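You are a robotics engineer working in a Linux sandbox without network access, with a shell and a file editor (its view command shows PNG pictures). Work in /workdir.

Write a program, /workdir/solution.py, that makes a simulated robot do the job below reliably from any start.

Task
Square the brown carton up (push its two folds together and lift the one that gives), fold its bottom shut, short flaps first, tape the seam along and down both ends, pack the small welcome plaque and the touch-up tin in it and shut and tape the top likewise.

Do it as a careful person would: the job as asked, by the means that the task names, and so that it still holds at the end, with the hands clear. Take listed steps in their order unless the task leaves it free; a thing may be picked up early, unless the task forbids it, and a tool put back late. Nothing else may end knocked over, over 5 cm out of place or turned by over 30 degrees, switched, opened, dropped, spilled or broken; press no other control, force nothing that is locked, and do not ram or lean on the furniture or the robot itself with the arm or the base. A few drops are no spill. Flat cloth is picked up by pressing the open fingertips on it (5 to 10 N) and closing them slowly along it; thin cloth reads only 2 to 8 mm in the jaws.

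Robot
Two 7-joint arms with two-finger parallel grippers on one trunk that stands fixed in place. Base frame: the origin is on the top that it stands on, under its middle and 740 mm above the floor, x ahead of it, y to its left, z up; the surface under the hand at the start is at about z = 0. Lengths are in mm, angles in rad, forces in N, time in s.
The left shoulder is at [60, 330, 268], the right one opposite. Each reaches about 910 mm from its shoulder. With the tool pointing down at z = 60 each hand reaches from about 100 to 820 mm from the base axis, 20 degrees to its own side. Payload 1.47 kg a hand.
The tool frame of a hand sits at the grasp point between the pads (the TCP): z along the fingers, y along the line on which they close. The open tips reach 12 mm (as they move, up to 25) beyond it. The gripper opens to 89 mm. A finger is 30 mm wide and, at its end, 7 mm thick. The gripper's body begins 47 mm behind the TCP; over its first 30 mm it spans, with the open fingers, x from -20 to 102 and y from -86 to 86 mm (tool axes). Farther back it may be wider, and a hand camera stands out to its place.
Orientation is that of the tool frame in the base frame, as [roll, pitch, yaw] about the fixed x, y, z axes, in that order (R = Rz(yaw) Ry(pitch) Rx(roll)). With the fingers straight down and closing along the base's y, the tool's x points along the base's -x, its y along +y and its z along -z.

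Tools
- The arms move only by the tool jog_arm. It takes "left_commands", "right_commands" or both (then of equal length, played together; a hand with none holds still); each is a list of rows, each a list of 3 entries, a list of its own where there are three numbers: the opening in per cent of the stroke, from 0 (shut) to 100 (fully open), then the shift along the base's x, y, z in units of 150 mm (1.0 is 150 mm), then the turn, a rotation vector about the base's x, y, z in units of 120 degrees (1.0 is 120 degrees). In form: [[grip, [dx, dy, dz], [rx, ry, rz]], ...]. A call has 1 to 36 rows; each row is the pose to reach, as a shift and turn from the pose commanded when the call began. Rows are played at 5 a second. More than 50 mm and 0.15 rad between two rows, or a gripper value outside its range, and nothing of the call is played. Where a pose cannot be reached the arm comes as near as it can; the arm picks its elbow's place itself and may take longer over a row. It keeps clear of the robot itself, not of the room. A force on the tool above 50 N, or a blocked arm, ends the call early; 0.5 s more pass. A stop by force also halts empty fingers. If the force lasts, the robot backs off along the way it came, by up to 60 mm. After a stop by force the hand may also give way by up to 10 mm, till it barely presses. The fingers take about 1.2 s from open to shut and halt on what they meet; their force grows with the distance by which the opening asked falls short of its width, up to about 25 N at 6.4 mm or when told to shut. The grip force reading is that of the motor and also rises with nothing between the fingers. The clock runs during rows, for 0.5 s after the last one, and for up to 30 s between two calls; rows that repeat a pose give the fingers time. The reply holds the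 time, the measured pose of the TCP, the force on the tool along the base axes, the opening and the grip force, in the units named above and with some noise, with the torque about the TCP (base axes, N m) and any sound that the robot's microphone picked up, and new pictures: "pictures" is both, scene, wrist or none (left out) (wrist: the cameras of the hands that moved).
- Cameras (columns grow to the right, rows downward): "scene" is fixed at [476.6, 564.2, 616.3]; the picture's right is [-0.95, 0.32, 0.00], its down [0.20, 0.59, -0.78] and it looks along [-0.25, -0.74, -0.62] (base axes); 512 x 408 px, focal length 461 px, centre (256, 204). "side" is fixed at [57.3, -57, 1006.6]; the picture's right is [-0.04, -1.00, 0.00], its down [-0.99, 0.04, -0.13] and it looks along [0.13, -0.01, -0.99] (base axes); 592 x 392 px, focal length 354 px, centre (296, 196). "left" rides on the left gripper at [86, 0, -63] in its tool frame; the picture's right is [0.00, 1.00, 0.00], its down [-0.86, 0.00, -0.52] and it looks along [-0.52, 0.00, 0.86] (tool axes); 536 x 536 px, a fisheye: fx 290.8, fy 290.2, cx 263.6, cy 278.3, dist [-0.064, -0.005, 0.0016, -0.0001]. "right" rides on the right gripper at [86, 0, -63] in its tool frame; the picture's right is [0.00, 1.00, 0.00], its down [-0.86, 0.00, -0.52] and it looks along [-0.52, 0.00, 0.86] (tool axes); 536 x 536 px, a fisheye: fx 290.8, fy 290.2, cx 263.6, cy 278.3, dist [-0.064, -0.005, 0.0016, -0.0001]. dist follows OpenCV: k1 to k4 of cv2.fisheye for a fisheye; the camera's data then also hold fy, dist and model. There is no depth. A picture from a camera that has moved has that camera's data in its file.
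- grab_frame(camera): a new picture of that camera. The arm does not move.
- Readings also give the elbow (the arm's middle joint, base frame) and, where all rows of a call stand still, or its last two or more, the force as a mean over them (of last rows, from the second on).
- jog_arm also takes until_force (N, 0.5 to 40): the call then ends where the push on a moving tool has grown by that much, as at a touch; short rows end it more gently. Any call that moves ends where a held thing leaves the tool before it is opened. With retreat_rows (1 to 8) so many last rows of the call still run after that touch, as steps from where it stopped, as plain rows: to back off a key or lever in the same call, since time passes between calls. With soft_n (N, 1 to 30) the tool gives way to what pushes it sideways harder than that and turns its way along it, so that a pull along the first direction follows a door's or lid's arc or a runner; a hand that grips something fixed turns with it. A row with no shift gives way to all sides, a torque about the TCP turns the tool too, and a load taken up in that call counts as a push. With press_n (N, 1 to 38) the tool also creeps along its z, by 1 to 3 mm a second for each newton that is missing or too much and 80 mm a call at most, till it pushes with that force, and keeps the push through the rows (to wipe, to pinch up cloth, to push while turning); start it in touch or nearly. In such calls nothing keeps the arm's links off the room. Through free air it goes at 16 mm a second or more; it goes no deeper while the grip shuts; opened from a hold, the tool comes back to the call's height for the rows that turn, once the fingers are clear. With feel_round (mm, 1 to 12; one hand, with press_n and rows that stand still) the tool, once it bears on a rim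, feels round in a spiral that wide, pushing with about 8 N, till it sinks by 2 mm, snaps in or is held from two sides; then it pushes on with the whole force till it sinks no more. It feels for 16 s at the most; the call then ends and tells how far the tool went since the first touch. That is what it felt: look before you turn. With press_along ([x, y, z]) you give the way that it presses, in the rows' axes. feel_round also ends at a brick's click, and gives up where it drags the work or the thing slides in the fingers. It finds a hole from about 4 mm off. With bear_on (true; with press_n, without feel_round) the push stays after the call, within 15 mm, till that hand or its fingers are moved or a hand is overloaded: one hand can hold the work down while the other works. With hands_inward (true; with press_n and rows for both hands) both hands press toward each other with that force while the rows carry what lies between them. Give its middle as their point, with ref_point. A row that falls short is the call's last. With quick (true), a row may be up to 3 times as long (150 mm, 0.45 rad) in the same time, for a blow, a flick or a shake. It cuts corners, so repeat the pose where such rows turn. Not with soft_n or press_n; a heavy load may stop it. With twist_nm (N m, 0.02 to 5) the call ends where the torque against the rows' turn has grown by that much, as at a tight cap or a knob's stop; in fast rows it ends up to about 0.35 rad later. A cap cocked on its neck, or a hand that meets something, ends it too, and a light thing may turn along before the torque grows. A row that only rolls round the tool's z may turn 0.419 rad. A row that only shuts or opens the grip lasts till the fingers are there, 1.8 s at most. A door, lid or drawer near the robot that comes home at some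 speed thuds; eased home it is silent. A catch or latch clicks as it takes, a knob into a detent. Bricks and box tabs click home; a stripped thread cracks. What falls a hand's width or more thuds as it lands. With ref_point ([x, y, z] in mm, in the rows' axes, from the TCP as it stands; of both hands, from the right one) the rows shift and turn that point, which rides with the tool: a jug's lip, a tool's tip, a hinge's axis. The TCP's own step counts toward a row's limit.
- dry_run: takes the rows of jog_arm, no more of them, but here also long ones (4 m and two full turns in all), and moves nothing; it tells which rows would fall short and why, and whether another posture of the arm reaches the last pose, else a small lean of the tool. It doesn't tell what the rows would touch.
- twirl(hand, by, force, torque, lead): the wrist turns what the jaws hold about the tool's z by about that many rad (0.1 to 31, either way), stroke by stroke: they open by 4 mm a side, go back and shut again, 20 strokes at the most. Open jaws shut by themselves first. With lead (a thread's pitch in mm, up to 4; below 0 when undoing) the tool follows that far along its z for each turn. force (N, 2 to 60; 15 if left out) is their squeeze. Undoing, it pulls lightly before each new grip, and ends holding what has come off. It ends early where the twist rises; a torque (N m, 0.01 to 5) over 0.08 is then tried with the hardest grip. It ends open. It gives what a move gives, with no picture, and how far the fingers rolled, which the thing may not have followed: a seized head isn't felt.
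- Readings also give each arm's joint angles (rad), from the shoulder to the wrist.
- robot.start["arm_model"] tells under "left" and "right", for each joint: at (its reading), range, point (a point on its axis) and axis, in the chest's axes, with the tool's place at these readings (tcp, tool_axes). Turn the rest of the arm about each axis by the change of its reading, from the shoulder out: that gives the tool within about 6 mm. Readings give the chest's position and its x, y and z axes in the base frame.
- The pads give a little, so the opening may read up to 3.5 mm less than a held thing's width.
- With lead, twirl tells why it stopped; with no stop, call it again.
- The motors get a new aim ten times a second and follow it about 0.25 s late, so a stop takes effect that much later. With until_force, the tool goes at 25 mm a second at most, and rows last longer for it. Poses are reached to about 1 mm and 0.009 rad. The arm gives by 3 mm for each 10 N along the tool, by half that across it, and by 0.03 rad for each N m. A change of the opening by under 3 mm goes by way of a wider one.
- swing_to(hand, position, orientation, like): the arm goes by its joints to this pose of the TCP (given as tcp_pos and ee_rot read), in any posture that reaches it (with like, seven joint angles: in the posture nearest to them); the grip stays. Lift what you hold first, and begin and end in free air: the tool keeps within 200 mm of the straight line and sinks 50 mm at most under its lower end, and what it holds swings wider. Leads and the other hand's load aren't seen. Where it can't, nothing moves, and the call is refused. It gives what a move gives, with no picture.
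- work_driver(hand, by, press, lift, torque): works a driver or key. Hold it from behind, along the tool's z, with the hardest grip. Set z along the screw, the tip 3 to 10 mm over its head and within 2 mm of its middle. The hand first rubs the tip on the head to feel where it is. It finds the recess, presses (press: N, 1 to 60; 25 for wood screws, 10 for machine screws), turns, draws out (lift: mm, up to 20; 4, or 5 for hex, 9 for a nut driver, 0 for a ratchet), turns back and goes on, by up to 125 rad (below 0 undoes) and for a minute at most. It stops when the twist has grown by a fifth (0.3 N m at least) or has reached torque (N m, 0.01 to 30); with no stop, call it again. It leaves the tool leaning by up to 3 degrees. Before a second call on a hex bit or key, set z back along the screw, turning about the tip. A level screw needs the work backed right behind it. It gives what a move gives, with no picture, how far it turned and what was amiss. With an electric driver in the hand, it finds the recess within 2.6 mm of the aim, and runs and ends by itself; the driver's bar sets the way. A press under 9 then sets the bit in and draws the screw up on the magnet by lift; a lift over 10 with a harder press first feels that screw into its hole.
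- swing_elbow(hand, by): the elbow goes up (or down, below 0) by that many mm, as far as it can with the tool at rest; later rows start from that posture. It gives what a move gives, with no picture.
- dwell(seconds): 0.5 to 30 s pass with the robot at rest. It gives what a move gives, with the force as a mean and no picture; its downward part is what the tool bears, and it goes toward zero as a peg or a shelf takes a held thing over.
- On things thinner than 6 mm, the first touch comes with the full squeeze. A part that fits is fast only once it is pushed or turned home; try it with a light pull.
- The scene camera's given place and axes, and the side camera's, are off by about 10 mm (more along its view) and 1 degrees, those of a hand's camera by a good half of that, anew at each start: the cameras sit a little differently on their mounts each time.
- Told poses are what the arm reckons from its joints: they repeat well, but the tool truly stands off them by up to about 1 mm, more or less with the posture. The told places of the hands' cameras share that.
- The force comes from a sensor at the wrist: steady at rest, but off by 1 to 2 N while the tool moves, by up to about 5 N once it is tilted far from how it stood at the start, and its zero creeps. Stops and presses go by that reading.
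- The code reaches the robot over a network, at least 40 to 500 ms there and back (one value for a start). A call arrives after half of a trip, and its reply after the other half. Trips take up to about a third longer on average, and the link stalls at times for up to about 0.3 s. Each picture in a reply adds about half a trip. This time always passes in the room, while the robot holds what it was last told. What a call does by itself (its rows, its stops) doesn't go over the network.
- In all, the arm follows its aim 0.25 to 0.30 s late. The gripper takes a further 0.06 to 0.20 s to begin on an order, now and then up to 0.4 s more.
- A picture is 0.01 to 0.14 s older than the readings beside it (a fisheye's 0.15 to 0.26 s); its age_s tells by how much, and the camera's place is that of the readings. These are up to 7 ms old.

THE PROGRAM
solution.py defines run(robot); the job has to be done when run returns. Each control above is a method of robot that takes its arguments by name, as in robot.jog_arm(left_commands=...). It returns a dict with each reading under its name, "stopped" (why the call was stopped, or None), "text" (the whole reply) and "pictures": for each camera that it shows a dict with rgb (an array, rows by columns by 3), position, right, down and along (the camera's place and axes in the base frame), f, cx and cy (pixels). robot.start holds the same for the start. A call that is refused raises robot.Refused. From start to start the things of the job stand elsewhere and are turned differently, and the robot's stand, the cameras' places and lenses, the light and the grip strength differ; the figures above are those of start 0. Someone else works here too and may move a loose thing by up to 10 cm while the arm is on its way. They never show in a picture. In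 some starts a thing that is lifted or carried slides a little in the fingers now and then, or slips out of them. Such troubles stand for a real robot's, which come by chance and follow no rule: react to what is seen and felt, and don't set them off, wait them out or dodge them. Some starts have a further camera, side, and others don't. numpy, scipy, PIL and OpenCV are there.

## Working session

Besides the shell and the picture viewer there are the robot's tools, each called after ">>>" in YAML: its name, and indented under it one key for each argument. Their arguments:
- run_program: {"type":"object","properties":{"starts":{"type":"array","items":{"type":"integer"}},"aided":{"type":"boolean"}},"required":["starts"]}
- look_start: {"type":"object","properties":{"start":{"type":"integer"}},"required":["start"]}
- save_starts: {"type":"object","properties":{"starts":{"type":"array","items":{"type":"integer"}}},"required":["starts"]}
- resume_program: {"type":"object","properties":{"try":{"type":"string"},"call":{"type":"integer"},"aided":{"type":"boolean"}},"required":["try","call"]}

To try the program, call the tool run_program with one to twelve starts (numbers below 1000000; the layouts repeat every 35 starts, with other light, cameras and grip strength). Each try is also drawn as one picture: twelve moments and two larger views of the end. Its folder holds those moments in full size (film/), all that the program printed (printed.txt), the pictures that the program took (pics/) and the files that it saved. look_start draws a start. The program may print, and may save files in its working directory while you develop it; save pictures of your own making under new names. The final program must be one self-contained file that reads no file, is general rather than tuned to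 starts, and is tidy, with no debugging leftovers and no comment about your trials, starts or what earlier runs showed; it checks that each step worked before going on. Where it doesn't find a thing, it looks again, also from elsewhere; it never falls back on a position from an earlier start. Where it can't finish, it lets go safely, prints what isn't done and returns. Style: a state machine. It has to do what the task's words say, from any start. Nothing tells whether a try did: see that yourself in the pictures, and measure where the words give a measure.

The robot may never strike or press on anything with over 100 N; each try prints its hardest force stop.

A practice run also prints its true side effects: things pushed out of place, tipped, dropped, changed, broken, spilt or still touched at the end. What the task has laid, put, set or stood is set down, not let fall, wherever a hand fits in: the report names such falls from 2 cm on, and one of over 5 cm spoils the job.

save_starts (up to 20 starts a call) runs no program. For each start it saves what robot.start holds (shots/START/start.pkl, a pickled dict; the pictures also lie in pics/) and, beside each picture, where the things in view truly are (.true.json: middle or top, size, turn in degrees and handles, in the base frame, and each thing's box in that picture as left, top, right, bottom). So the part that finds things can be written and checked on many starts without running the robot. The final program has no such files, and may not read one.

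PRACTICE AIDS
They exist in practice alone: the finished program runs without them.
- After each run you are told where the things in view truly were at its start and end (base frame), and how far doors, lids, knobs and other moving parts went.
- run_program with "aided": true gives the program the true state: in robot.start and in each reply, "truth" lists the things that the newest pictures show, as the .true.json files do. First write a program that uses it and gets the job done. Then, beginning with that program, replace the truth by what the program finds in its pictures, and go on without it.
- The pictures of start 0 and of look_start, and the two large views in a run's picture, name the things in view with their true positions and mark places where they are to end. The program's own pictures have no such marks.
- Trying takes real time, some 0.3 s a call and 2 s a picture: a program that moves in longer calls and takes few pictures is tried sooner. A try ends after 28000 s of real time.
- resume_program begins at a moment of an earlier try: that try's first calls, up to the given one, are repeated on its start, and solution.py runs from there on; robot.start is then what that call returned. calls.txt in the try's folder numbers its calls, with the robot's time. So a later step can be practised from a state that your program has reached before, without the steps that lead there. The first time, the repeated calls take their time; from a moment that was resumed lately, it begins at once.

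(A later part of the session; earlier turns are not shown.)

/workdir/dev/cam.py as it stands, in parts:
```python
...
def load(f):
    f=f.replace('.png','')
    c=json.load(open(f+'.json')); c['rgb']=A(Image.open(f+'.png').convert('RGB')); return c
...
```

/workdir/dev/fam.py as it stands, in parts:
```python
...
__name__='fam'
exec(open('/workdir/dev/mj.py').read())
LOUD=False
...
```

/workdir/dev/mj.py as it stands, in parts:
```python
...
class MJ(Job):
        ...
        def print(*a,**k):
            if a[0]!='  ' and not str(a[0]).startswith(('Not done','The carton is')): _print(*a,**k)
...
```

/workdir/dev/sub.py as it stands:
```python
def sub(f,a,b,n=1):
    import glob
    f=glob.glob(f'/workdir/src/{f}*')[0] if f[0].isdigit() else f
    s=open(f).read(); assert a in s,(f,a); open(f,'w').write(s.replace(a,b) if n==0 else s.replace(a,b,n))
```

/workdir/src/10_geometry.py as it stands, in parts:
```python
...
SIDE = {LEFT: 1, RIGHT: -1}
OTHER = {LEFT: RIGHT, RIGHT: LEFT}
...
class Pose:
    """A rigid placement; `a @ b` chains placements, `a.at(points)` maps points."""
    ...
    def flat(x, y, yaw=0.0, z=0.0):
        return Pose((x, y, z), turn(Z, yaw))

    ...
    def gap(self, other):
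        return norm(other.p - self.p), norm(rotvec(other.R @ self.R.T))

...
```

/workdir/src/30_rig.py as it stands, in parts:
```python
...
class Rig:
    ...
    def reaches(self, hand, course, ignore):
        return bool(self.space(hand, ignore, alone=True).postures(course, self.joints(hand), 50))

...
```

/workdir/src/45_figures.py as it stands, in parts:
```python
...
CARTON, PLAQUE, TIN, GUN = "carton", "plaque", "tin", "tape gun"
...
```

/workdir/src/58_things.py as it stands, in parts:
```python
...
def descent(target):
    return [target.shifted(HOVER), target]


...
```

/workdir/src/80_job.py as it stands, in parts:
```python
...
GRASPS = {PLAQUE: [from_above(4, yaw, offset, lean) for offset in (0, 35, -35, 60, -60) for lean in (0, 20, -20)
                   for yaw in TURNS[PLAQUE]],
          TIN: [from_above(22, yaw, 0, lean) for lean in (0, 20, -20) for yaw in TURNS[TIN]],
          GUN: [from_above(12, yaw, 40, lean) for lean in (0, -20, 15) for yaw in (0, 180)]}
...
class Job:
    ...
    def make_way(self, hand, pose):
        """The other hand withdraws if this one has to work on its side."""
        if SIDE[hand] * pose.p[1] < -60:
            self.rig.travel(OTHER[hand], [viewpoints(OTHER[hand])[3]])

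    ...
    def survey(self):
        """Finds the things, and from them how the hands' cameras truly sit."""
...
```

```bash
cd /workdir && cat src/62_flaps.py src/64_tape.py; cat dev/b.sh dev/full.py dev/dbg.py
```

```text
# ---------------------------------------------------------------- folding the flaps
# The carton's frame: origin in its middle, y along the seam, z up.

LID = 52.5                      # height of the shut flaps over the middle
SHUT_TIPS = np.array([(x, y, 24.2) for x in (-15, 15) for y in (-6, 6)])


def carton_block(box, top=137):
    return [Block((-89, -124, -140), (89, 124, top), box)]


def from_end(hand, lean, camera=1):
    """Fingers down and leaning in from the hand's own end; camera 1: outward, -1: inward."""
    return axes((0, -SIDE[hand] * sind(lean), -cosd(lean)), camera * SIDE[hand] * Y)


def on_tips(R, where):
    """The shut fingers with their lowest corner at this place."""
    return placed(R, SHUT_TIPS[(SHUT_TIPS @ R[2]).argmin()], where)


def flap_axes(outward, angle):
    """Along a flap folded by this angle, and its outer normal."""
    return Z * cosd(angle) - outward * sind(angle), outward * cosd(angle) + Z * sind(angle)


def on_flap(R, hinge, outward, angle, radius):
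    """The shut fingertips touching the outside of a flap."""
    along, normal = flap_axes(outward, angle)
    tip = SHUT_TIPS.mean(0)
    stand_off = 2 - ((SHUT_TIPS - tip) @ R.T @ normal).min()
    return placed(R, tip, hinge + radius * along + stand_off * normal)


def slide_carton(rig, box, goal, top=137):
    """Takes the standing carton between the open hands, which squares it, and sets it at the goal."""
    def hands(pose, gap, lift=0):
        return {hand: pose @ placed(turn(Y, 32) @ from_end(hand, 28), (-15, 0, 12),
                                    (0, SIDE[hand] * (124 + gap), 12 + lift)) for hand in HANDS}

    rig.set_grips(100, 100)
    rig.blocks[CARTON] = carton_block(box, top)
    course = [hands(box, 35, 70), hands(box, 25), hands(box, 0), hands(goal, 0), hands(goal, 35, 70)]
    rig.travel_both({hand: [poses[hand] for poses in course] for hand in HANDS}, [CARTON])
    need(rig.move_both(hands(box, 25), until_force=12) and rig.move_both(hands(box, -2.5), step=5),
         "the hands were stopped beside the carton")
    way = [hands(pose, -2.5, 2) for pose in line(box, goal, 7, 0.04)] + [hands(goal, -2.5)]
    arrived = rig.play({hand: [poses[hand] for poses in way] for hand in HANDS})
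    need(arrived, "the carton was stopped on its way")
    rig.blocks[CARTON] = carton_block(goal, top)
    rig.move_both(hands(goal, 25), step=8)
    rig.move_both(hands(goal, 35, 70))


def fold_short_flaps(rig, box, deepest):
    """Folds both short flaps in at once, far past level, since they spring back."""
    def pushing(hand, angle):
        R = turn(Y, np.interp(angle, (0, 80), (8, 0))) @ from_end(hand, np.interp(angle, (100, 160), (15, 0)))
        return box @ on_flap(R, vec(0, 122 * SIDE[hand], 46.5), SIDE[hand] * Y, angle, 58)

    def fold(angles, **options):
        return rig.play({hand: [pushing(hand, angle) for angle in angles] for hand in HANDS}, **options)

    rig.set_grips(0, 0)
    rig.blocks[CARTON] = carton_block(box)
    rig.travel_both({hand: [pushing(hand, -25).shifted(50 * Z)] + [pushing(hand, angle) for angle in (-25, 60, deepest)]
                     for hand in HANDS}, [CARTON])
    need(fold(range(-25, 106, 5), until_force=15), "a short flap does not give")
    folded = fold(range(110, deepest + 1, 4), until_force=10)
    fold(range(110, 49, -10))
    rig.move_both({hand: pushing(hand, 50).shifted(80 * Z) for hand in HANDS})
    need(folded, "a short flap met something")


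def fold_long_flaps(rig, box, far):
    """The left hand turns the far flap in, from the angle `far`, while the right one keeps the short flaps down.
    Still holding the carton by that flap, it lets the right one crease both flaps."""
    def pinching(angle, y=109):
        along, _ = flap_axes(X, angle)
        return box @ Pose(vec(87, y, 50.5) + 64 * along, axes(-Y * cosd(6) + along * sind(6), -along))

    def keeping(height):
        return box @ placed(axes(-Z, -X), (0, 0, 12), (-38, 0, height))

    def pushing(side, angle):
        R = axes((0, sind(22), -cosd(22)), -Y)
        radius = np.interp(angle, (20, 70), (66, 56))
        return box @ on_flap(R, vec(87 * side, 10, 50.5), side * X, angle, radius)

    rig.set_grips(45, 100)
    rig.blocks[CARTON] = carton_block(box)
    rig.travel(LEFT, [pinching(far, 175), pinching(far), pinching(62), pinching(62, 175)],
               ignore=[CARTON], alone=True)
    over_near, over_far = pushing(-1, -15).shifted(50 * Z), pushing(1, 45).shifted(40 * Z)
    rig.travel(RIGHT, [keeping(175), keeping(44), keeping(175)], ignore=[CARTON], alone=True)
    need(rig.move(LEFT, pinching(far), until_force=10), "the hand was stopped at the long flap")
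    rig.set_grip(LEFT, 0)
    need(rig.move(RIGHT, keeping(43), until_force=25), "the short flaps cannot be held down")
    need(rig.move(LEFT, *map(pinching, np.linspace(far + 2, 62, 21)), until_force=18), "a long flap jams")
    rig.move(RIGHT, keeping(175))
    rig.set_grip(RIGHT, 0)
    rig.travel(RIGHT, [over_near, pushing(-1, -15), pushing(-1, 90), over_far, pushing(1, 90)], ignore=[CARTON])
    rig.move(RIGHT, pushing(-1, -15))
    need(rig.move(RIGHT, *[pushing(-1, angle) for angle in range(-10, 61, 5)], until_force=18), "a long flap jams")
    rig.move(RIGHT, *[pushing(-1, angle) for angle in (68, 76, 84, 89, 93, 93, 80, 65, 50, 35)], over_far)
    rig.move(RIGHT, pushing(1, 45), pushing(1, 55), pushing(1, 61))
    rig.set_grip(LEFT, 16)
    rig.move(LEFT, pinching(62, 175), step=12)
    rig.move(RIGHT, *[pushing(1, angle) for angle in (68, 76, 84, 89, 93, 93, 80, 65, 50, 35)], over_far)
    rig.blocks[CARTON] = carton_block(box, 118)


# ---------------------------------------------------------------- taping

ROLLER = vec(235, -32, 29)      # in the gun's frame
ROLLER_RADIUS = 12.5
GUN_GRASP = Pose((36, 0, 31), axes((sind(48), 0, -cosd(48)), (1, 0, 1)))
LEG = 52                        # how far the tape goes down each end


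class Taper:
    """Runs the gun in the right hand over a carton that the left hand holds.

    A spot is (y, z, facing, pitch, push): where the roller touches, which way the card faces there
    (0: the left end, 90: up, 180: the right end), how steeply the gun stands and how hard it
    presses. A push below zero is a gap of so many mm."""

    def __init__(self, rig):
        """Begins when the fingers have shut on the gun, while it still lies on the table."""
        self.rig, self.grasp = rig, GUN_GRASP
        self.felt = np.zeros(3)         # where the faces are felt, against where they were thought
        self.box = self.spot = self.zero = None
        self.hub = HeldFigure(RED, hub_parts, GUN_GRASP)
        self.bias = GUN_GRASP @ self.sighted_grasp().inverse()

    def sighted_grasp(self):
        view, = self.rig.look(RIGHT)
        view.balls, self.hub.tool = view.balls[:0], self.rig.pose(RIGHT)
        fit([self.hub], [view], (24, 14, 8, 5, 3, 3, 2))
        seen(self.rig, "hub", self.hub, [view])  # DEV
        need(shows(self.hub), "the gun is not seen in the hand")
        return self.hub.pose.inverse() @ self.hub.tool

    def approach(self, spots):
        """Brings the roller to the first of these spots, however the gun slides in the fingers."""
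        for _ in range(3):
            self.rig.travel(RIGHT, [self.pose(spot) for spot in spots], ignore=[CARTON])
            grasp = self.bias @ self.sighted_grasp()
            log("SLID", (self.grasp @ grasp.inverse()).at(ROLLER) - ROLLER, grasp.gap(GUN_GRASP))  # DEV
            if norm((self.grasp @ grasp.inverse()).at(ROLLER) - ROLLER) < 3:
                return
            self.grasp = grasp
            need(np.all(np.array(grasp.gap(GUN_GRASP)) < (15, 0.25)), "the gun has slid far in the fingers")

    @staticmethod
    def normal(spot):
        return Y * cosd(spot[2]) + Z * sind(spot[2])

    def pose(self, spot):
        """What the hand must aim at, given how wrist and pads yield under the push."""
        (y, z, _, pitch, push), normal = spot, self.normal(spot)
        centre = vec(0, y, z) + self.felt + (ROLLER_RADIUS + max(0, -push)) * normal
        tool = placed(axes(X, Y * cosd(pitch) - Z * sind(pitch)), ROLLER, centre) @ self.grasp
        force = max(0, push) * normal
        sag = Rotation.from_rotvec(-0.05 * np.cross(centre - tool.p, force) / 1000).as_matrix()
        return self.box @ Pose(tool.p - 0.2 * force, sag @ tool.R)

    def settle(self):
        """Corrects the place of the face until the roller presses as it should."""
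        normal, push = self.normal(self.spot), self.spot[4]
        outward = self.box.R @ normal
        lever = norm(np.cross(self.pose(self.spot).R @ self.grasp.inverse().at(ROLLER), outward))
        give = 0.25 + 0.05 * lever ** 2 / 1000
        for _ in range(9):
            excess = (self.rig.force(RIGHT) - self.zero) @ outward - push
            if -0.17 < excess / push < 0.33:
                return
            self.felt += np.clip(excess * give, -5, 5) * normal
            need(abs(self.felt @ normal) < 20, "the roller does not meet the carton")
            self.rig.move(RIGHT, self.pose(self.spot), step=2)
        raise Trouble("the carton gives way under the roller")

    def set_down(self, spot):
        self.spot, self.zero = spot, self.rig.force(RIGHT)
        self.felt += 4 * self.normal(spot)
        self.rig.move(RIGHT, self.pose(spot), step=4)
        self.settle()

    def roll(self, *spots):
        way = []
        for start, end in zip((self.spot,) + spots, spots):
            count = int(norm(np.subtract(end, start) * (1, 1, 0.4, 2, 1.5)) / 6) + 2
            way += list(np.linspace(start, end, count)[1:])
        need(self.rig.play({RIGHT: [self.pose(spot) for spot in way]}), "the gun was stopped")
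        self.spot = spots[-1]

    def hold(self, pose, force):
        self.rig.travel(LEFT, [pose.shifted(90 * Z), pose], ignore=[CARTON])
        zero = self.rig.force(LEFT)
        self.rig.move(LEFT, pose.shifted(-2 * Z), until_force=force + 5)
        need(self.rig.bear(LEFT, -Z, force, zero) and abs(self.rig.pose(LEFT).p[2] - pose.p[2]) < 5,
             "the flaps do not lie level under the hand")

    def tack(self, box):
        """Holds both long flaps down and joins them with a short length of tape."""
        rig, self.box = self.rig, box
        first, last = (-15, LID, 90, 52, 9), (-70, LID, 90, 52, 9)
        approach, retreat = [first[:4] + (-85,), first[:4] + (-14,)], [last[:4] + (-20,), (-130, LID, 90, 60, -95)]
        rig.set_grip(LEFT, 100)
        self.hold(self.box @ placed(turn(Z, -14) @ from_end(LEFT, 40, -1), (-15, 0, 12), (0, 88, LID)), 18)
        self.approach(approach + retreat)
        rig.move(RIGHT, self.pose(approach[1]), step=20)
        rig.sounds.clear()
        self.set_down(first)
        self.roll(last)
        self.settle()
        rig.move(RIGHT, *map(self.pose, retreat), step=15)
        rig.shift(LEFT, 90 * Z, step=10)
        need("rip" in rig.sounds, "no tape came off the gun")

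    def strip(self, box):
        """One length of tape up the left end, along the seam and down the right end."""
        rig, self.box, foot = self.rig, box, LID - LEG
        approach = [(-40, LID, 90, 64, -50), (60, LID, 90, 75, -30), (150, LID, 90, 80, -20),
                    (124, 25, 0, 99, -22), (124, foot, 0, 99, -14)]
        stretches = [
            [(124, 47, 0, 99, 6.5), (124, 47, 42, 97, 6), (119, LID, 42, 96, 6), (119, LID, 90, 93, 6),
             (104, LID, 90, 89, 8)],
            [(50, LID, 90, 76, 10)],
            [(-30, LID, 90, 62, 10)],
            [(-100, LID, 90, 52, 9)],
            [(-117, LID, 90, 50, 7), (-121, LID, 100, 49, -4), (-124, 50, 150, 45, -5), (-124, 42, 180, 42, -5),
             (-124, 42, 180, 42, 6.5)],
            [(-124, 15, 180, 42, 6.5)]]
        retreat = [(-124, foot, 180, 54, -25), (-124, foot, 180, 56, -60), (-124, LID + 30, 180, 70, -75)]
        rig.blocks[CARTON] = carton_block(self.box, 60)
        rig.set_grip(LEFT, 0)
        self.hold(self.box @ placed(turn(Z, 44) @ from_end(LEFT, 47), (15, 0, 24.2), (-66, 35, LID)), 28)
        self.approach(approach + [spots[-1] for spots in stretches] + retreat)
        rig.move(RIGHT, *map(self.pose, approach[1:]), step=15)
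        self.set_down((124, foot, 0, 99, 6.5))
        self.roll((124, 15, 0, 99, 6.5))
        self.settle()
        rig.sounds.clear()
        for spots in stretches:
            self.roll(*spots)
            self.settle()
        whole = "rip" in rig.sounds and "snap" not in rig.sounds
        self.roll((-124, foot, 180, 42, 6.5), (-124, foot, 180, 54, 4))       # tipped, the blade cuts
        rig.move(RIGHT, *map(self.pose, retreat), step=15)
        rig.shift(LEFT, 90 * Z, step=10)
        need(whole, "the tape parted early")


#!/bin/bash
cd /workdir; cat src/[1-8]*.py dev/dbg.py "$@" > solution.py; python3 -m py_compile solution.py; date
def draw(v,figs):
    im=np.clip(np.exp(v.light)-6,0,255); im=(255*(im/255)**.7).astype(np.uint8).copy()
    for f in figs:
        W,n=f.outline(v); px=v.pixels(W@f.corners(f.values)); o,ok=find_edges(v,f.colour,px,n,4)
        for p,g in zip(px,ok&(abs(o)<2)): cv2.circle(im,tuple(np.round(p).astype(int).tolist()),1,(0,255,0) if g else (255,0,255),-1)
    return im
TRUE={PLAQUE:'small welcome plaque',TIN:'touch-up tin',GUN:'red tape gun'}
def seen(rig,name,f,views):
    r={'truth':list({t['name']:t for v in views for t in getattr(v,'truth',None) or []}.values())}; e=''
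    try:
        if name=='box': T=true_box(r)
        elif name==CARTON: K,_=true_K(r); T=Pose.flat(*K.at((0,85,0))[:2],K.yaw)
        else: t=thing(r,TRUE[name]); T=Pose.flat(*(t['handles'][0] if 'handles' in t else t['centre'])[:2],t['yaw'])
        e=f'err {(f.pose.p-T.p)[:2].round(1)} {0 if name==TIN else wrap(f.pose.yaw-T.yaw,180):.1f}' if f else f'true {T.p}'
    except Exception: pass
    log('SEE',name,*((f.values.round(0),f'match {f.match:.2f}/{f.seen}') if f else ['NONE']),len(views),e)
    cv2.imwrite(f'see_{rig.robot.n:03d}_{name[:4]}.jpg',np.hstack([draw(v,[f] if f else []) for v in views[-2:]])[...,::-1])
_picture=Rig.picture
def picture(s,camera):
    v=_picture(s,camera); v.truth=s.robot.last.get('truth'); p=dict(s.robot.last['pictures'][camera]); p['rgb']=cv2.imencode('.png',np.asarray(p['rgb'],np.uint8))[1]
    pickle.dump((camera,p,v.mount.copy(),v.balls,v.truth,{h:(s.pose(h).p,s.pose(h).R) for h in HANDS}),open(f'view_{s.robot.n:03d}.pkl','wb')); return v
Rig.picture=picture
def run(robot):
    import traceback
    try: Job(Spy(robot)).run()
    except Exception: print(traceback.format_exc()[-900:]); log(traceback.format_exc())

# ---- development only
import time as _time, pickle, warnings; warnings.simplefilter('ignore')
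np.set_printoptions(precision=2,suppress=True,linewidth=200)
_LOG=open('log.txt','w')
def log(*a):
    print(*a,file=_LOG,flush=True)
def thing(r,name):
    for t in r.get('truth',[]):
        if t['name']==name: return t
def ang(r):
    o={}
    for t in r.get('truth',[]):
        if 'now' in t: o[''.join(w[0] for w in t['name'].split()[2:]).replace('bf','B').replace('tf','T')]=t['now']
    w=[o.pop(k) if k!='bw' else 180-o.pop(k) for k in ('lw','rw','bw') if k in o]
    try:
        K,_=true_K(r); e=Rotation.from_matrix(K.R).as_euler('YXZ'.lower(),degrees=True); ks=f" K{[round(v) for v in K.p]} p{e[0]:.0f} r{e[1]:.0f} y{e[2]:.0f}"
    except Exception: ks=''
    return (f'W={w[0]:.0f} ' if w else '')+' '.join(f'{k}={v:.0f}' for k,v in sorted(o.items(),key=lambda kv:kv[0][1:]+kv[0]) if abs(v)>2.5)+ks
class Spy:
    def __init__(s,robot): s._r=robot; s.start=robot.start; s.Refused=robot.Refused; s.n=0; s.last=robot.start
    def __getattr__(s,name):
        def f(**kw):
            s.n+=1
            try: r=getattr(s._r,name)(**kw)
            except s.Refused as e:
                log(s.n,name,'REFUSED',e,'##',kw.get('hand'),kw.get('like')); s.n-=1; raise
            s.last=r
            if 'clock' not in r or 'left_tcp_pos' not in r: log(s.n,name,kw.get('camera',''),'' if name=='grab_frame' else r['text'][:200]); return r
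            hs=[h for h in HANDS if h+'_commands' in kw or kw.get('hand')==h or norm(vec(*r[h+'_force']))>7] or HANDS
            ex=[l for l in r['text'].split('\n') if not l.startswith(('left_','right_','chest','clock','stops so','truth')) and 'joints allow' not in l and 'picture' not in l]
            ex=' !! '+' | '.join(ex).replace('out of reach, approached as far as the arm can','OOR').replace(' (1 is at the shoulder)','').replace('the force on the tool changed by as much as was asked; the commanded pose now lies on the row\'s line, as far along as the tool got','touch') if ex else ''
            log(s.n,name[:5],r['clock'],*[f"{h[0].upper()}{[round(v) for v in r[h+'_tcp_pos']]} F{[round(v,1) for v in r.get(h+'_mean force',r[h+'_force'])]} w{r[h+'_gripper_width']:.0f}".replace(', ',',') for h in hs],ang(r).replace(', ',','),ex,'##',*[r[h+'_joint angles'] for h in hs],*[r[h+'_wrist_torque'] for h in hs])
            return r
        return f
def flat_carton(rig):
    c=thing(rig.reply,'brown carton')
    if c: return Pose.flat(*c['centre'][:2],c['yaw']+90)
    c=thing(rig.reply,'brown carton inside'); return Pose.flat(*c['top'][:2],c['yaw']+90)@Pose((45,0,0))
def dump(rig):
    for t in rig.reply.get('truth',[]):
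        if 'carton' in t['name'] and 'leaflet' not in t['name']: log('   ##',{k:v for k,v in t.items() if k not in('box','moves','shut_open')})
def true_K(r):
    """carton frame (x bottom->top, y to left wall, z front->back) at the middle of the tube, and wall angle"""
    th=90
    for n,f in (('left wall',lambda a:a),('right wall',lambda a:a),('back wall',lambda a:180-a)):
        t=thing(r,'brown carton '+n)
        if t: th=f(t['now'])
    e=vec(0,-cosd(th),sind(th)); n=vec(0,sind(th),cosd(th))
    W={'front':(-85*e-2*Z,-Y,50.5),'back':(85*e+2*Z,Y,50.5),'left':(120*Y+2*n,-e,46.5),'right':(-120*Y-2*n,e,46.5)}
    P=[];D=[]
    for k,(c,ax,h) in W.items():
        t=thing(r,'brown carton'+('' if k=='front' else f' {k} wall'))
        if t:
            P.append((c,t['centre']))
            if 'axis' in t: D.append((-X,t['axis']))
        for end,s in (('top',1),('bottom',-1)):
            t=thing(r,f'brown carton {k} {end} flap')
            if t: P.append((c+s*h*X,t['pivot'])); D.append((s*ax,t['axis']))
    a,b=np.array([p[0] for p in P]),np.array([p[1] for p in P])
    A=np.vstack([a-a.mean(0)]+[60*np.array(d[0]) for d in D]); Bv=np.vstack([b-b.mean(0)]+[60*np.array(d[1]) for d in D])
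    R=Rotation.align_vectors(Bv,A)[0].as_matrix()
    return Pose(b.mean(0)-R@a.mean(0),R),th
def true_box(r):
    K,th=true_K(r); y=K.R[:,1]*np.sign(K.R[1,1])
    return Pose.flat(K.p[0],K.p[1],np.degrees(np.arctan2(-y[0],y[1])),K.p[2])
def true_thing(rig,name):
    for cam in (None,'side','scene','left','right'):
        if cam: rig.robot.grab_frame(camera=cam); rig.rest()
        t=thing(rig.reply,name)
        if t: return Pose.flat(*(t['handles'][0] if 'handles' in t else t['centre'])[:2],t['yaw'],t['centre'][2])
```

```bash
cd /workdir && ls dev shots/27 shots/27/pics; cat dev/mj.py; python3 - <<'E'
import pickle
t=pickle.load(open('dev/truth.pkl','rb'))
print(type(t)); 
for k in (16,27): 
    print(k)
    x=t[k]
    for n,v in (x.items() if isinstance(x,dict) else [(a['name'],a) for a in x]):
        print('  ',n,{kk:vv for kk,vv in v.items() if kk in('centre','top','size','yaw','handles')})
E
```

```text
dev:
b.sh
begin.py
cam.py
dbg.py
e1.py
e2.py
e3.py
e4.py
e5.py
e6.py
e7.py
fam.py
full.py
g.py
kin.py
l.py
l.sh
lib0.py
lv.py
mj.py
mock.py
mont.py
np.py
off.py
p1.py
room.py
s.py
srch.py
steps.py
sub.py
summ.py
truth.pkl
v.py
w.py

shots/27:
pics
start.pkl

shots/27/pics:
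000_left.json
000_left.png
000_left.true.json
000_right.json
000_right.png
000_right.true.json
000_scene.json
000_scene.png
000_scene.true.json
000_side.json
000_side.png
000_side.true.json
exec(open('/workdir/dev/mock.py').read())
import pickle
def seen(*a): pass
def need(c,m): pass
def holds(*a): return True
def tape_share(*a): return 1
def log(*a):
    global STATE
    if a[0]=='STATE': STATE=a[1]
    if a[0] in('ROWS','DEVIATES') and '-r' in sys.argv: print(STATE,*a,tool_pose(a[1],a[3]).p.round())
Taper.settle=lambda s:setattr(s,'felt',np.zeros(3))
Taper.sighted_grasp=lambda s:GUN_GRASP
Rig.bear=lambda *a,**k:True
Rig.picture=lambda s,c:None
TR=pickle.load(open('/workdir/dev/truth.pkl','rb'))
def layout(s):
    T=TR[s]; o={}
    c=T.get('brown carton'); i=T.get('brown carton inside')
    o[CARTON]=Pose.flat(*c['centre'][:2],c['yaw']+90) if c else Pose.flat(*i['top'][:2],i['yaw']+90)@Pose((45,0,0))
    turned=cosd(o[CARTON].yaw)<0
    for n,k,d in ((PLAQUE,'small welcome plaque',(280,180,60)),(TIN,'touch-up tin',(110,170,0)),(GUN,'red tape gun',(265,470,190) if turned else (60,-570,0))):
        t=T.get(k); o[n]=Pose.flat(*(t['handles'][0] if 'handles' in t else t['centre'])[:2],t['yaw']) if t else Pose.flat(*d)
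    return o
class MJ(Job):
    def __init__(s,n,noise=0):
        st=pickle.load(open(f'/workdir/shots/{n%35}/start.pkl','rb')); s.rng=np.random.default_rng(n); s.noise=noise
        m=Mock(st['left_joint angles'],st['right_joint angles']); Job.__init__(s,m); m.rig=s.rig; s.true=layout(n%35); s.ATTEMPTS=1; s.rig.random=s.rng
    def jit(s): return Pose.flat(*s.rng.uniform(-1,1,3)*(1,1,.3)*s.noise)
    def spot(s,name,views):
        P=(s.lying.get(name) or s.true[name])@(s.jit() if name==CARTON else Pose()); s.note(name,P); return Figure(BROWN,flat_parts,P)
    def still_there(s,*a): return True
    def locate_carton(s,figure_at,shapes):
        for views in s.looks(): break
        f=figure_at(s.box@s.jit(),shapes[0])
        if len(f.values)==4: f.values[1]-=25*s.side; f.values[3]=90-18*s.side
        s.box=f.pose.shifted(s.box.p[2]*Z); s.rig.blocks[CARTON]=[Block(*bounds(f.build(*f.values[3:])),f.pose)]; return f.values[3:],views
def search(*a): return []
def fit(*a,**k): pass
if os.path.exists('/workdir/dev/mj2.py') if (os:=__import__('os')) else 0: exec(open('/workdir/dev/mj2.py').read())
if __name__=='__main__':
    LOUD='-v' in sys.argv
    if '-w' not in sys.argv:
        _print=print
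        def print(*a,**k):
            if a[0]!='  ' and not str(a[0]).startswith(('Not done','The carton is')): _print(*a,**k)
    for n in [int(a) for a in sys.argv[2:] if a[0]!='-']:
        t=time.time(); j=MJ(n,float(sys.argv[1])); j.run(); print('start',n,'ended in',STATE,j.end,'calls',j.rig.robot.n,'swings',j.rig.robot.sw,'carried',j.rig.robot.hi if '-r' in sys.argv else max(j.rig.robot.hi+[0]),'cpu %.0f'%(time.time()-t),flush=True)
<class 'dict'>
16
   brown carton {'centre': [136.0, 77.0, 2.0], 'size': [240.0, 101.0, 4.0], 'yaw': 76.0}
   small welcome plaque {'centre': [243.0, -167.0, 10.0], 'size': [200.0, 52.0, 19.0], 'yaw': 5.0}
   brown carton inside {'top': [179.0, 66.0, 89.0], 'size': [228.0, 158.0], 'yaw': 76.0}
   touch-up tin {'centre': [72.0, -166.0, 23.0], 'size': [51.0, 51.0, 46.0], 'yaw': -110.0}
   brown carton back bottom flap {'centre': [267.0, 220.0, 12.0], 'handles': [[310.0, 249.0, 12.0]]}
   brown carton front bottom flap {'centre': [227.0, 54.0, 2.0], 'handles': [[252.0, 8.0, 2.0]]}
   brown carton left bottom flap {'centre': [215.0, 21.0, 9.0], 'handles': [[255.0, 40.0, 10.0]]}
   brown carton back wall {'centre': [176.0, 242.0, 12.0]}
   brown carton left wall {'centre': [127.0, 42.0, 9.0]}
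27
   brown carton {'centre': [154.0, 76.0, 2.0], 'size': [240.0, 101.0, 4.0], 'yaw': 83.0}
   small welcome plaque {'centre': [20.0, -111.0, 10.0], 'size': [200.0, 52.0, 19.0], 'yaw': 7.0}
   brown carton inside {'top': [198.0, 71.0, 89.0], 'size': [228.0, 158.0], 'yaw': 83.0}
   touch-up tin {'centre': [173.0, -157.0, 23.0], 'size': [51.0, 51.0, 46.0], 'yaw': 7.0}
   brown carton back bottom flap {'centre': [268.0, 233.0, 12.0], 'handles': [[308.0, 267.0, 12.0]]}
   brown carton front bottom flap {'centre': [247.0, 64.0, 2.0], 'handles': [[277.0, 21.0, 2.0]]}
   brown carton back wall {'centre': [175.0, 245.0, 12.0]}
   brown carton left bottom flap {'centre': [239.0, 30.0, 9.0], 'handles': [[277.0, 53.0, 10.0]]}
   brown carton left wall {'centre': [150.0, 41.0, 9.0]}
```

```bash
cd /workdir && python3 - <<'E'
import cv2,numpy as np,os
ims=[]
for s in (16,27):
    row=[]
    for c in ('scene','side','left','right'):
        p=f'shots/{s}/pics/000_{c}.png'
        if os.path.exists(p):
            im=cv2.imread(p); row.append(cv2.resize(im,(int(im.shape[1]*420/im.shape[0]),420)))
    r=np.hstack(row); ims.append(r)
w=max(i.shape[1] for i in ims)
cv2.imwrite('/tmp/a.png',np.vstack([np.pad(i,((0,0),(0,w-i.shape[1]),(0,0))) for i in ims]))
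E
```

```text
(no output)
```

View /tmp/a.png

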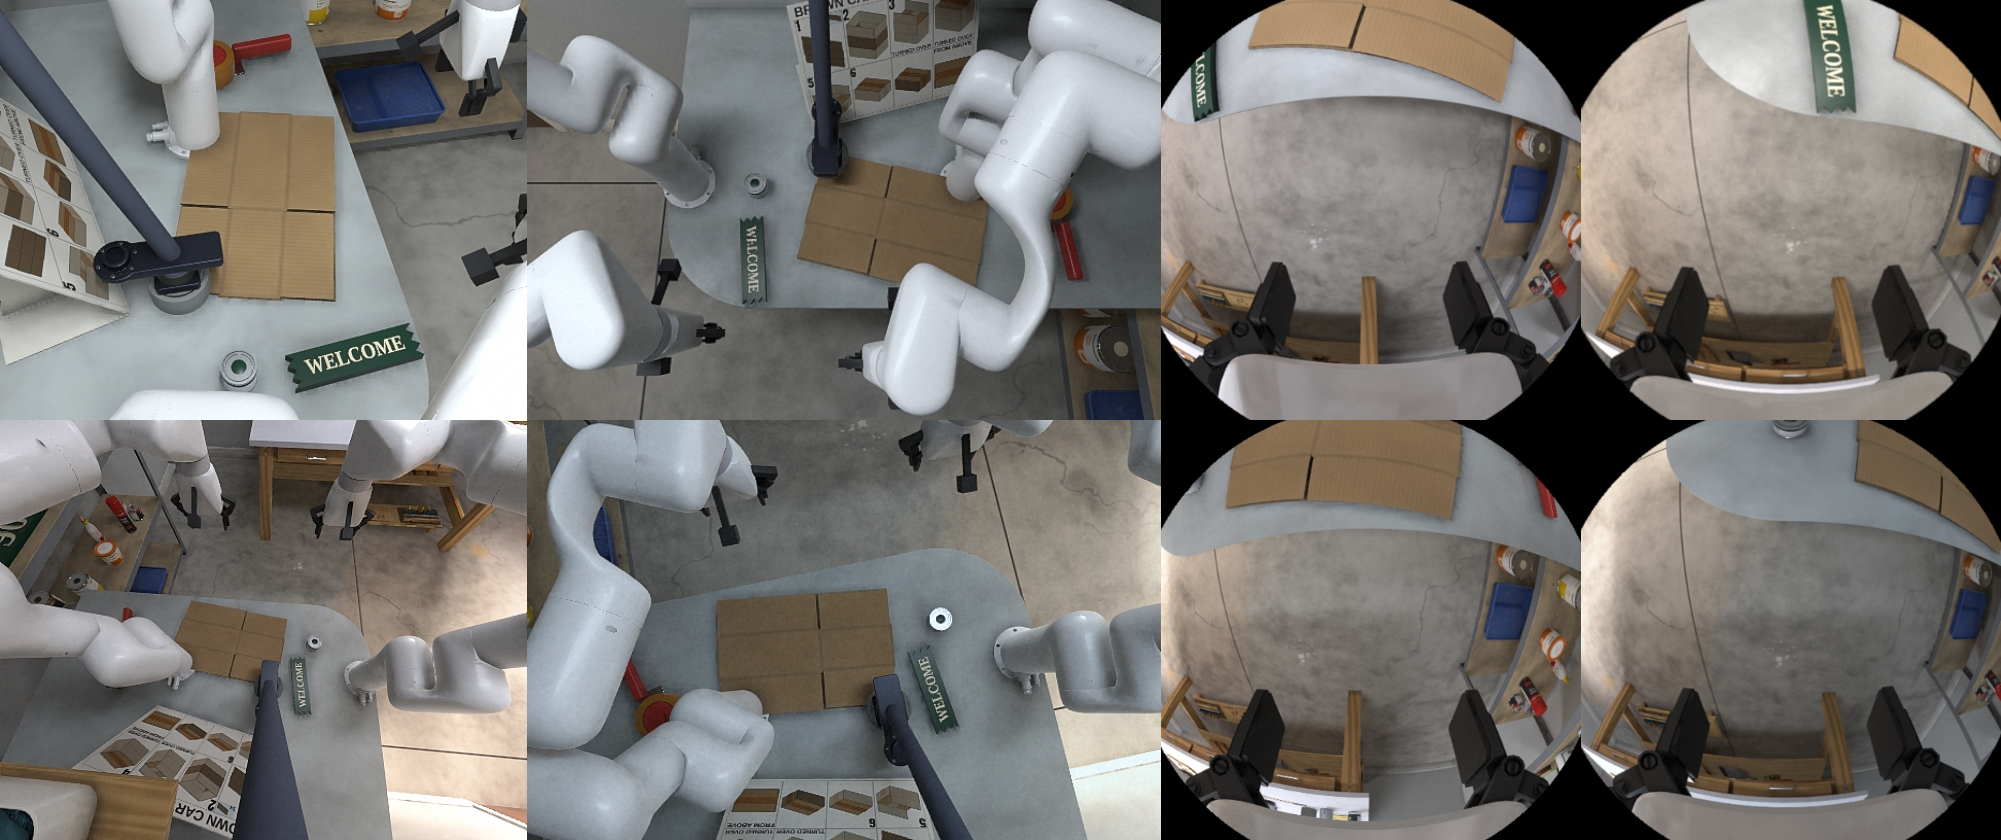

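```bash
cd /workdir && export OMP_NUM_THREADS=1 && python3 - <<'E'
exec(open('dev/sub.py').read())
sub('80','''        """The other hand withdraws if this one has to work on its side."""
        if SIDE[hand] * pose.p[1] < -60:
''','''        """The other hand withdraws if this one has to work on its side or under it."""
        if SIDE[hand] * pose.p[1] < -60 or pose.gap(self.rig.aim[OTHER[hand]])[0] < 220:
''')
E
dev/b.sh dev/full.py; cat > /tmp/t.py <<'E'
import sys
src=open('/workdir/dev/mj.py').read().replace("if __name__=='__main__':","if 0:")
exec(src)
LOUD=False
j=MJ(27); j.survey()
rig=j.rig
pose=j.lying[PLAQUE]
keys=[(o,l,y) for o in (0,35,-35,60,-60) for l in (0,20,-20) for y in (0,180)]
ok=[k for k,g in zip(keys,GRASPS[PLAQUE]) if rig.reaches(RIGHT,descent(pose@g),[PLAQUE])]
print(pose.p,pose.yaw,ok)
for P in (Pose.flat(-255,-280,0),Pose.flat(-255,-280,180),Pose.flat(-255,-270,20),Pose.flat(-255,-270,-20),Pose.flat(-255,-270,200),Pose.flat(-255,-270,160),Pose.flat(-280,-280,0),Pose.flat(-280,-280,180)):
    print(P.p,P.yaw,[k for k,g in zip(keys,GRASPS[PLAQUE]) if (k in ok or k[:2]==(0,0)) and rig.reaches(RIGHT,descent(P@g),[PLAQUE])])
E
python3 /tmp/t.py
```

```text
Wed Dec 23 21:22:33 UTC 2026
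[  20. -111.    0.] 7.0 [(60, 20, 0), (60, -20, 180), (-60, 20, 180), (-60, -20, 0)]
[-255. -280.    0.] 0.0 [(0, 0, 0), (0, 0, 180)]
[-255. -280.    0.] 180.0 [(0, 0, 0), (0, 0, 180)]
[-255. -270.    0.] 19.999999999999996 [(0, 0, 0), (0, 0, 180)]
[-255. -270.    0.] -19.999999999999996 [(0, 0, 0), (0, 0, 180)]
[-255. -270.    0.] -160.00000000000003 [(0, 0, 0), (0, 0, 180)]
[-255. -270.    0.] 160.0 [(0, 0, 0), (0, 0, 180)]
[-280. -280.    0.] 0.0 [(0, 0, 0), (0, 0, 180), (60, 20, 0), (60, -20, 180)]
[-280. -280.    0.] 180.0 [(0, 0, 0), (0, 0, 180), (-60, 20, 180), (-60, -20, 0)]
```

>>> run_program:
  starts: [1050,1051,1052,1053,1054,1055,1056,1057,1058,1059,1060,1061]
  aided: true

```text
start 1050: the program ran to its end; ended at 967 s after 470 calls; force stops 0; side effects: none; picture: runs/053_start1050/film.png
truly, at the start (base frame, mm): brown carton middle [138.0, -147.0, 2.0], turned -86.0 degrees; small welcome plaque middle [291.0, 172.0, 10.0], turned -50.0 degrees; brown carton inside top [93.0, -150.0, 89.0], turned -86.0 degrees; touch-up tin middle [113.0, 67.0, 23.0], turned 123.0 degrees; carton leaflet middle [548.0, -206.0, 133.0], turned -102.0 degrees; brown carton back top flap middle [242.0, -311.0, 12.0], turned to 0.0 degrees (shut 90.0, open 0.0); red tape gun middle [161.0, -559.0, 29.0], turned 17.0 degrees; brown carton back wall middle [149.0, -317.0, 12.0], turned to 178.0 degrees (shut 90.0, open 0.0); brown carton left top flap middle [225.0, -106.0, 9.0], turned to 0.0 degrees (shut 90.0, open 0.0); brown carton front top flap middle [232.0, -141.0, 2.0], turned to 0.0 degrees (shut 90.0, open 0.0)
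truly, at the end (base frame, mm): brown carton middle [292.0, -40.0, 52.0], turned -92.0 degrees; small welcome plaque middle [152.0, -26.0, 17.0], turned 87.0 degrees; brown carton inside top [205.0, -37.0, 8.0], turned -92.0 degrees; touch-up tin middle [209.0, -46.0, 27.0], turned -168.0 degrees; brown carton right top flap middle [202.0, -115.0, 99.0], turned to 89.9 degrees (shut 90.0, open 0.0); brown carton front top flap middle [249.0, -38.0, 103.0], turned to 89.9 degrees (shut 90.0, open 0.0); brown carton left top flap middle [208.0, 42.0, 99.0], turned to 89.9 degrees (shut 90.0, open 0.0); brown carton back top flap middle [161.0, -35.0, 103.0], turned to 90.2 degrees (shut 90.0, open 0.0); brown carton right wall middle [200.0, -158.0, 52.0], turned to 90.0 degrees (shut 90.0, open 0.0); brown carton left wall middle [210.0, 85.0, 52.0], turned to 90.0 degrees (shut 90.0, open 0.0); brown carton back wall middle [118.0, -33.0, 52.0], turned to 90.0 degrees (shut 90.0, open 0.0); brown carton left bottom flap middle [208.0, 42.0, 5.0], turned to 89.8 degrees (shut 90.0, open 0.0); brown carton front bottom flap middle [249.0, -38.0, 2.0], turned to 90.0 degrees (shut 90.0, open 0.0); brown carton back bottom flap middle [161.0, -35.0, 2.0], turned to 90.0 degrees (shut 90.0, open 0.0); carton leaflet middle [548.0, -206.0, 133.0], turned -102.0 degrees
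truly, parts that move: brown carton back top flap turns from 90 (shut) to 0 (open) degrees: 0 at the start, -0.4 to 90.3 on the way, 90.2 at the end; brown carton back wall turns from 90 (shut) to 0 (open) degrees: 178 at the start, 71.2 to 178 on the way, 90 at the end; brown carton left top flap turns from 90 (shut) to 0 (open) degrees: 0 at the start, 0 to 135.4 on the way, 89.9 at the end; brown carton front top flap turns from 90 (shut) to 0 (open) degrees: 0 at the start, -0.2 to 90.3 on the way, 89.9 at the end; brown carton left wall turns from 90 (shut) to 0 (open) degrees: 2 at the start, 2 to 108.8 on the way, 90 at the end; brown carton left bottom flap turns from 90 (shut) to 0 (open) degrees: 0 at the start, 0 to 144.6 on the way, 89.8 at the end; brown carton back bottom flap turns from 90 (shut) to 0 (open) degrees: 0 at the start, -2.3 to 90.3 on the way, 90 at the end; brown carton front bottom flap turns from 90 (shut) to 0 (open) degrees: 0 at the start, -1.5 to 90.3 on the way, 90 at the end
clear_bench (bottom): the tin has slipped out of the hand
The carton is packed and taped.

start 1051: the program ran to its end; ended at 938 s after 477 calls; force stops 0; side effects: none; picture: runs/053_start1051/film.png
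truly, at the start (base frame, mm): brown carton middle [138.0, -58.0, 2.0], turned -94.0 degrees; small welcome plaque middle [292.0, 177.0, 10.0], turned -61.0 degrees; brown carton inside top [93.0, -55.0, 89.0], turned -94.0 degrees; touch-up tin middle [109.0, 174.0, 23.0], turned 164.0 degrees; carton leaflet middle [557.0, -153.0, 133.0], turned -93.0 degrees; brown carton left top flap middle [230.0, -28.0, 9.0], turned to 0.0 degrees (shut 90.0, open 0.0); brown carton front top flap middle [231.0, -64.0, 2.0], turned to 0.0 degrees (shut 90.0, open 0.0); brown carton back top flap middle [220.0, -233.0, 12.0], turned to 0.0 degrees (shut 90.0, open 0.0); brown carton left wall middle [140.0, -23.0, 9.0], turned to 2.0 degrees (shut 90.0, open 0.0); brown carton back wall middle [127.0, -227.0, 12.0], turned to 178.0 degrees (shut 90.0, open 0.0)
truly, at the end (base frame, mm): brown carton middle [292.0, -41.0, 52.0], turned -93.0 degrees; small welcome plaque middle [151.0, -27.0, 17.0], turned 88.0 degrees; brown carton inside top [205.0, -37.0, 8.0], turned -93.0 degrees; touch-up tin middle [210.0, -47.0, 27.0], turned -108.0 degrees; brown carton right top flap middle [202.0, -116.0, 99.0], turned to 89.9 degrees (shut 90.0, open 0.0); brown carton front top flap middle [249.0, -39.0, 103.0], turned to 89.9 degrees (shut 90.0, open 0.0); brown carton left top flap middle [208.0, 41.0, 99.0], turned to 89.9 degrees (shut 90.0, open 0.0); brown carton back top flap middle [161.0, -35.0, 103.0], turned to 90.2 degrees (shut 90.0, open 0.0); brown carton right wall middle [199.0, -159.0, 52.0], turned to 90.0 degrees (shut 90.0, open 0.0); brown carton left wall middle [210.0, 84.0, 52.0], turned to 90.0 degrees (shut 90.0, open 0.0); brown carton back wall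 middle [118.0, -33.0, 52.0], turned to 90.0 degrees (shut 90.0, open 0.0); brown carton left bottom flap middle [208.0, 41.0, 5.0], turned to 89.8 degrees (shut 90.0, open 0.0); brown carton front bottom flap middle [249.0, -39.0, 2.0], turned to 90.0 degrees (shut 90.0, open 0.0); brown carton back bottom flap middle [161.0, -35.0, 2.0], turned to 90.0 degrees (shut 90.0, open 0.0); carton leaflet middle [557.0, -153.0, 133.0], turned -93.0 degrees
truly, parts that move: brown carton left top flap turns from 90 (shut) to 0 (open) degrees: 0 at the start, 0 to 135.3 on the way, 89.9 at the end; brown carton front top flap turns from 90 (shut) to 0 (open) degrees: 0 at the start, -0.3 to 90.3 on the way, 89.9 at the end; brown carton back top flap turns from 90 (shut) to 0 (open) degrees: 0 at the start, -0.3 to 90.3 on the way, 90.2 at the end; brown carton left wall turns from 90 (shut) to 0 (open) degrees: 2 at the start, 2 to 109.1 on the way, 90 at the end; brown carton back wall turns from 90 (shut) to 0 (open) degrees: 178 at the start, 70.9 to 178 on the way, 90 at the end; brown carton left bottom flap turns from 90 (shut) to 0 (open) degrees: 0 at the start, 0 to 139 on the way, 89.8 at the end; brown carton front bottom flap turns from 90 (shut) to 0 (open) degrees: 0 at the start, -1.5 to 90.3 on the way, 90 at the end; brown carton back bottom flap turns from 90 (shut) to 0 (open) degrees: 0 at the start, -2 to 90.3 on the way, 90 at the end
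pack_tin (top): the fingers do not get round the tin
The carton is packed and taped.

start 1052: the program ran to its end; ended at 1043 s after 458 calls; force stops 0; side effects: none; picture: runs/053_start1052/film.png
truly, at the start (base frame, mm): brown carton middle [198.0, -117.0, 2.0], turned -87.0 degrees; small welcome plaque middle [227.0, 139.0, 10.0], turned 69.0 degrees; brown carton inside top [153.0, -119.0, 89.0], turned -87.0 degrees; touch-up tin middle [61.0, 140.0, 23.0], turned -70.0 degrees; carton leaflet middle [481.0, -179.0, 133.0], turned -84.0 degrees; brown carton back top flap middle [299.0, -282.0, 12.0], turned to 0.0 degrees (shut 90.0, open 0.0); brown carton back wall middle [205.0, -286.0, 12.0], turned to 178.0 degrees (shut 90.0, open 0.0); brown carton front top flap middle [291.0, -112.0, 2.0], turned to 0.0 degrees (shut 90.0, open 0.0); brown carton left top flap middle [286.0, -78.0, 9.0], turned to 0.0 degrees (shut 90.0, open 0.0); brown carton back bottom flap middle [112.0, -291.0, 12.0], turned to 0.0 degrees (shut 90.0, open 0.0); brown carton left wall middle [196.0, -82.0, 9.0], turned to 2.0 degrees (shut 90.0, open 0.0); red tape gun middle [183.0, -580.0, 29.0], turned 11.0 degrees; brown carton front bottom flap middle [104.0, -121.0, 2.0], turned to 0.0 degrees (shut 90.0, open 0.0); brown carton left bottom flap middle [106.0, -86.0, 9.0], turned to 0.0 degrees (shut 90.0, open 0.0)
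truly, at the end (base frame, mm): brown carton middle [291.0, -40.0, 52.0], turned -92.0 degrees; small welcome plaque middle [151.0, -27.0, 17.0], turned -93.0 degrees; brown carton inside top [204.0, -37.0, 8.0], turned -92.0 degrees; touch-up tin middle [209.0, -47.0, 27.0], turned 18.0 degrees; brown carton right top flap middle [201.0, -115.0, 99.0], turned to 90.0 degrees (shut 90.0, open 0.0); brown carton front top flap middle [248.0, -39.0, 103.0], turned to 89.8 degrees (shut 90.0, open 0.0); brown carton left top flap middle [207.0, 42.0, 99.0], turned to 90.0 degrees (shut 90.0, open 0.0); brown carton back top flap middle [160.0, -35.0, 103.0], turned to 90.3 degrees (shut 90.0, open 0.0); brown carton right wall middle [199.0, -158.0, 52.0], turned to 90.1 degrees (shut 90.0, open 0.0); brown carton left wall middle [208.0, 85.0, 52.0], turned to 90.1 degrees (shut 90.0, open 0.0); carton leaflet middle [481.0, -179.0, 133.0], turned -84.0 degrees; brown carton back wall middle [117.0, -33.0, 52.0], turned to 89.9 degrees (shut 90.0, open 0.0); brown carton left bottom flap middle [207.0, 42.0, 5.0], turned to 89.8 degrees (shut 90.0, open 0.0); brown carton front bottom flap middle [248.0, -39.0, 2.0], turned to 90.0 degrees (shut 90.0, open 0.0); brown carton back bottom flap middle [160.0, -35.0, 2.0], turned to 90.0 degrees (shut 90.0, open 0.0)
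truly, parts that move: brown carton back top flap turns from 90 (shut) to 0 (open) degrees: 0 at the start, -0.3 to 90.3 on the way, 90.3 at the end; brown carton back wall turns from 90 (shut) to 0 (open) degrees: 178 at the start, 70.9 to 178 on the way, 89.9 at the end; brown carton front top flap turns from 90 (shut) to 0 (open) degrees: 0 at the start, 0 to 90.3 on the way, 89.8 at the end; brown carton left top flap turns from 90 (shut) to 0 (open) degrees: 0 at the start, 0 to 135.7 on the way, 90 at the end; brown carton back bottom flap turns from 90 (shut) to 0 (open) degrees: 0 at the start, -1.5 to 90.3 on the way, 90 at the end; brown carton left wall turns from 90 (shut) to 0 (open) degrees: 2 at the start, 2 to 109.1 on the way, 90.1 at the end; brown carton front bottom flap turns from 90 (shut) to 0 (open) degrees: 0 at the start, -1.5 to 90.3 on the way, 90 at the end; brown carton left bottom flap turns from 90 (shut) to 0 (open) degrees: 0 at the start, 0 to 142.7 on the way, 89.8 at the end
The carton is packed and taped.

start 1053: the program ran to its end; ended at 955 s after 453 calls; force stops 0; side effects: none; picture: runs/053_start1053/film.png
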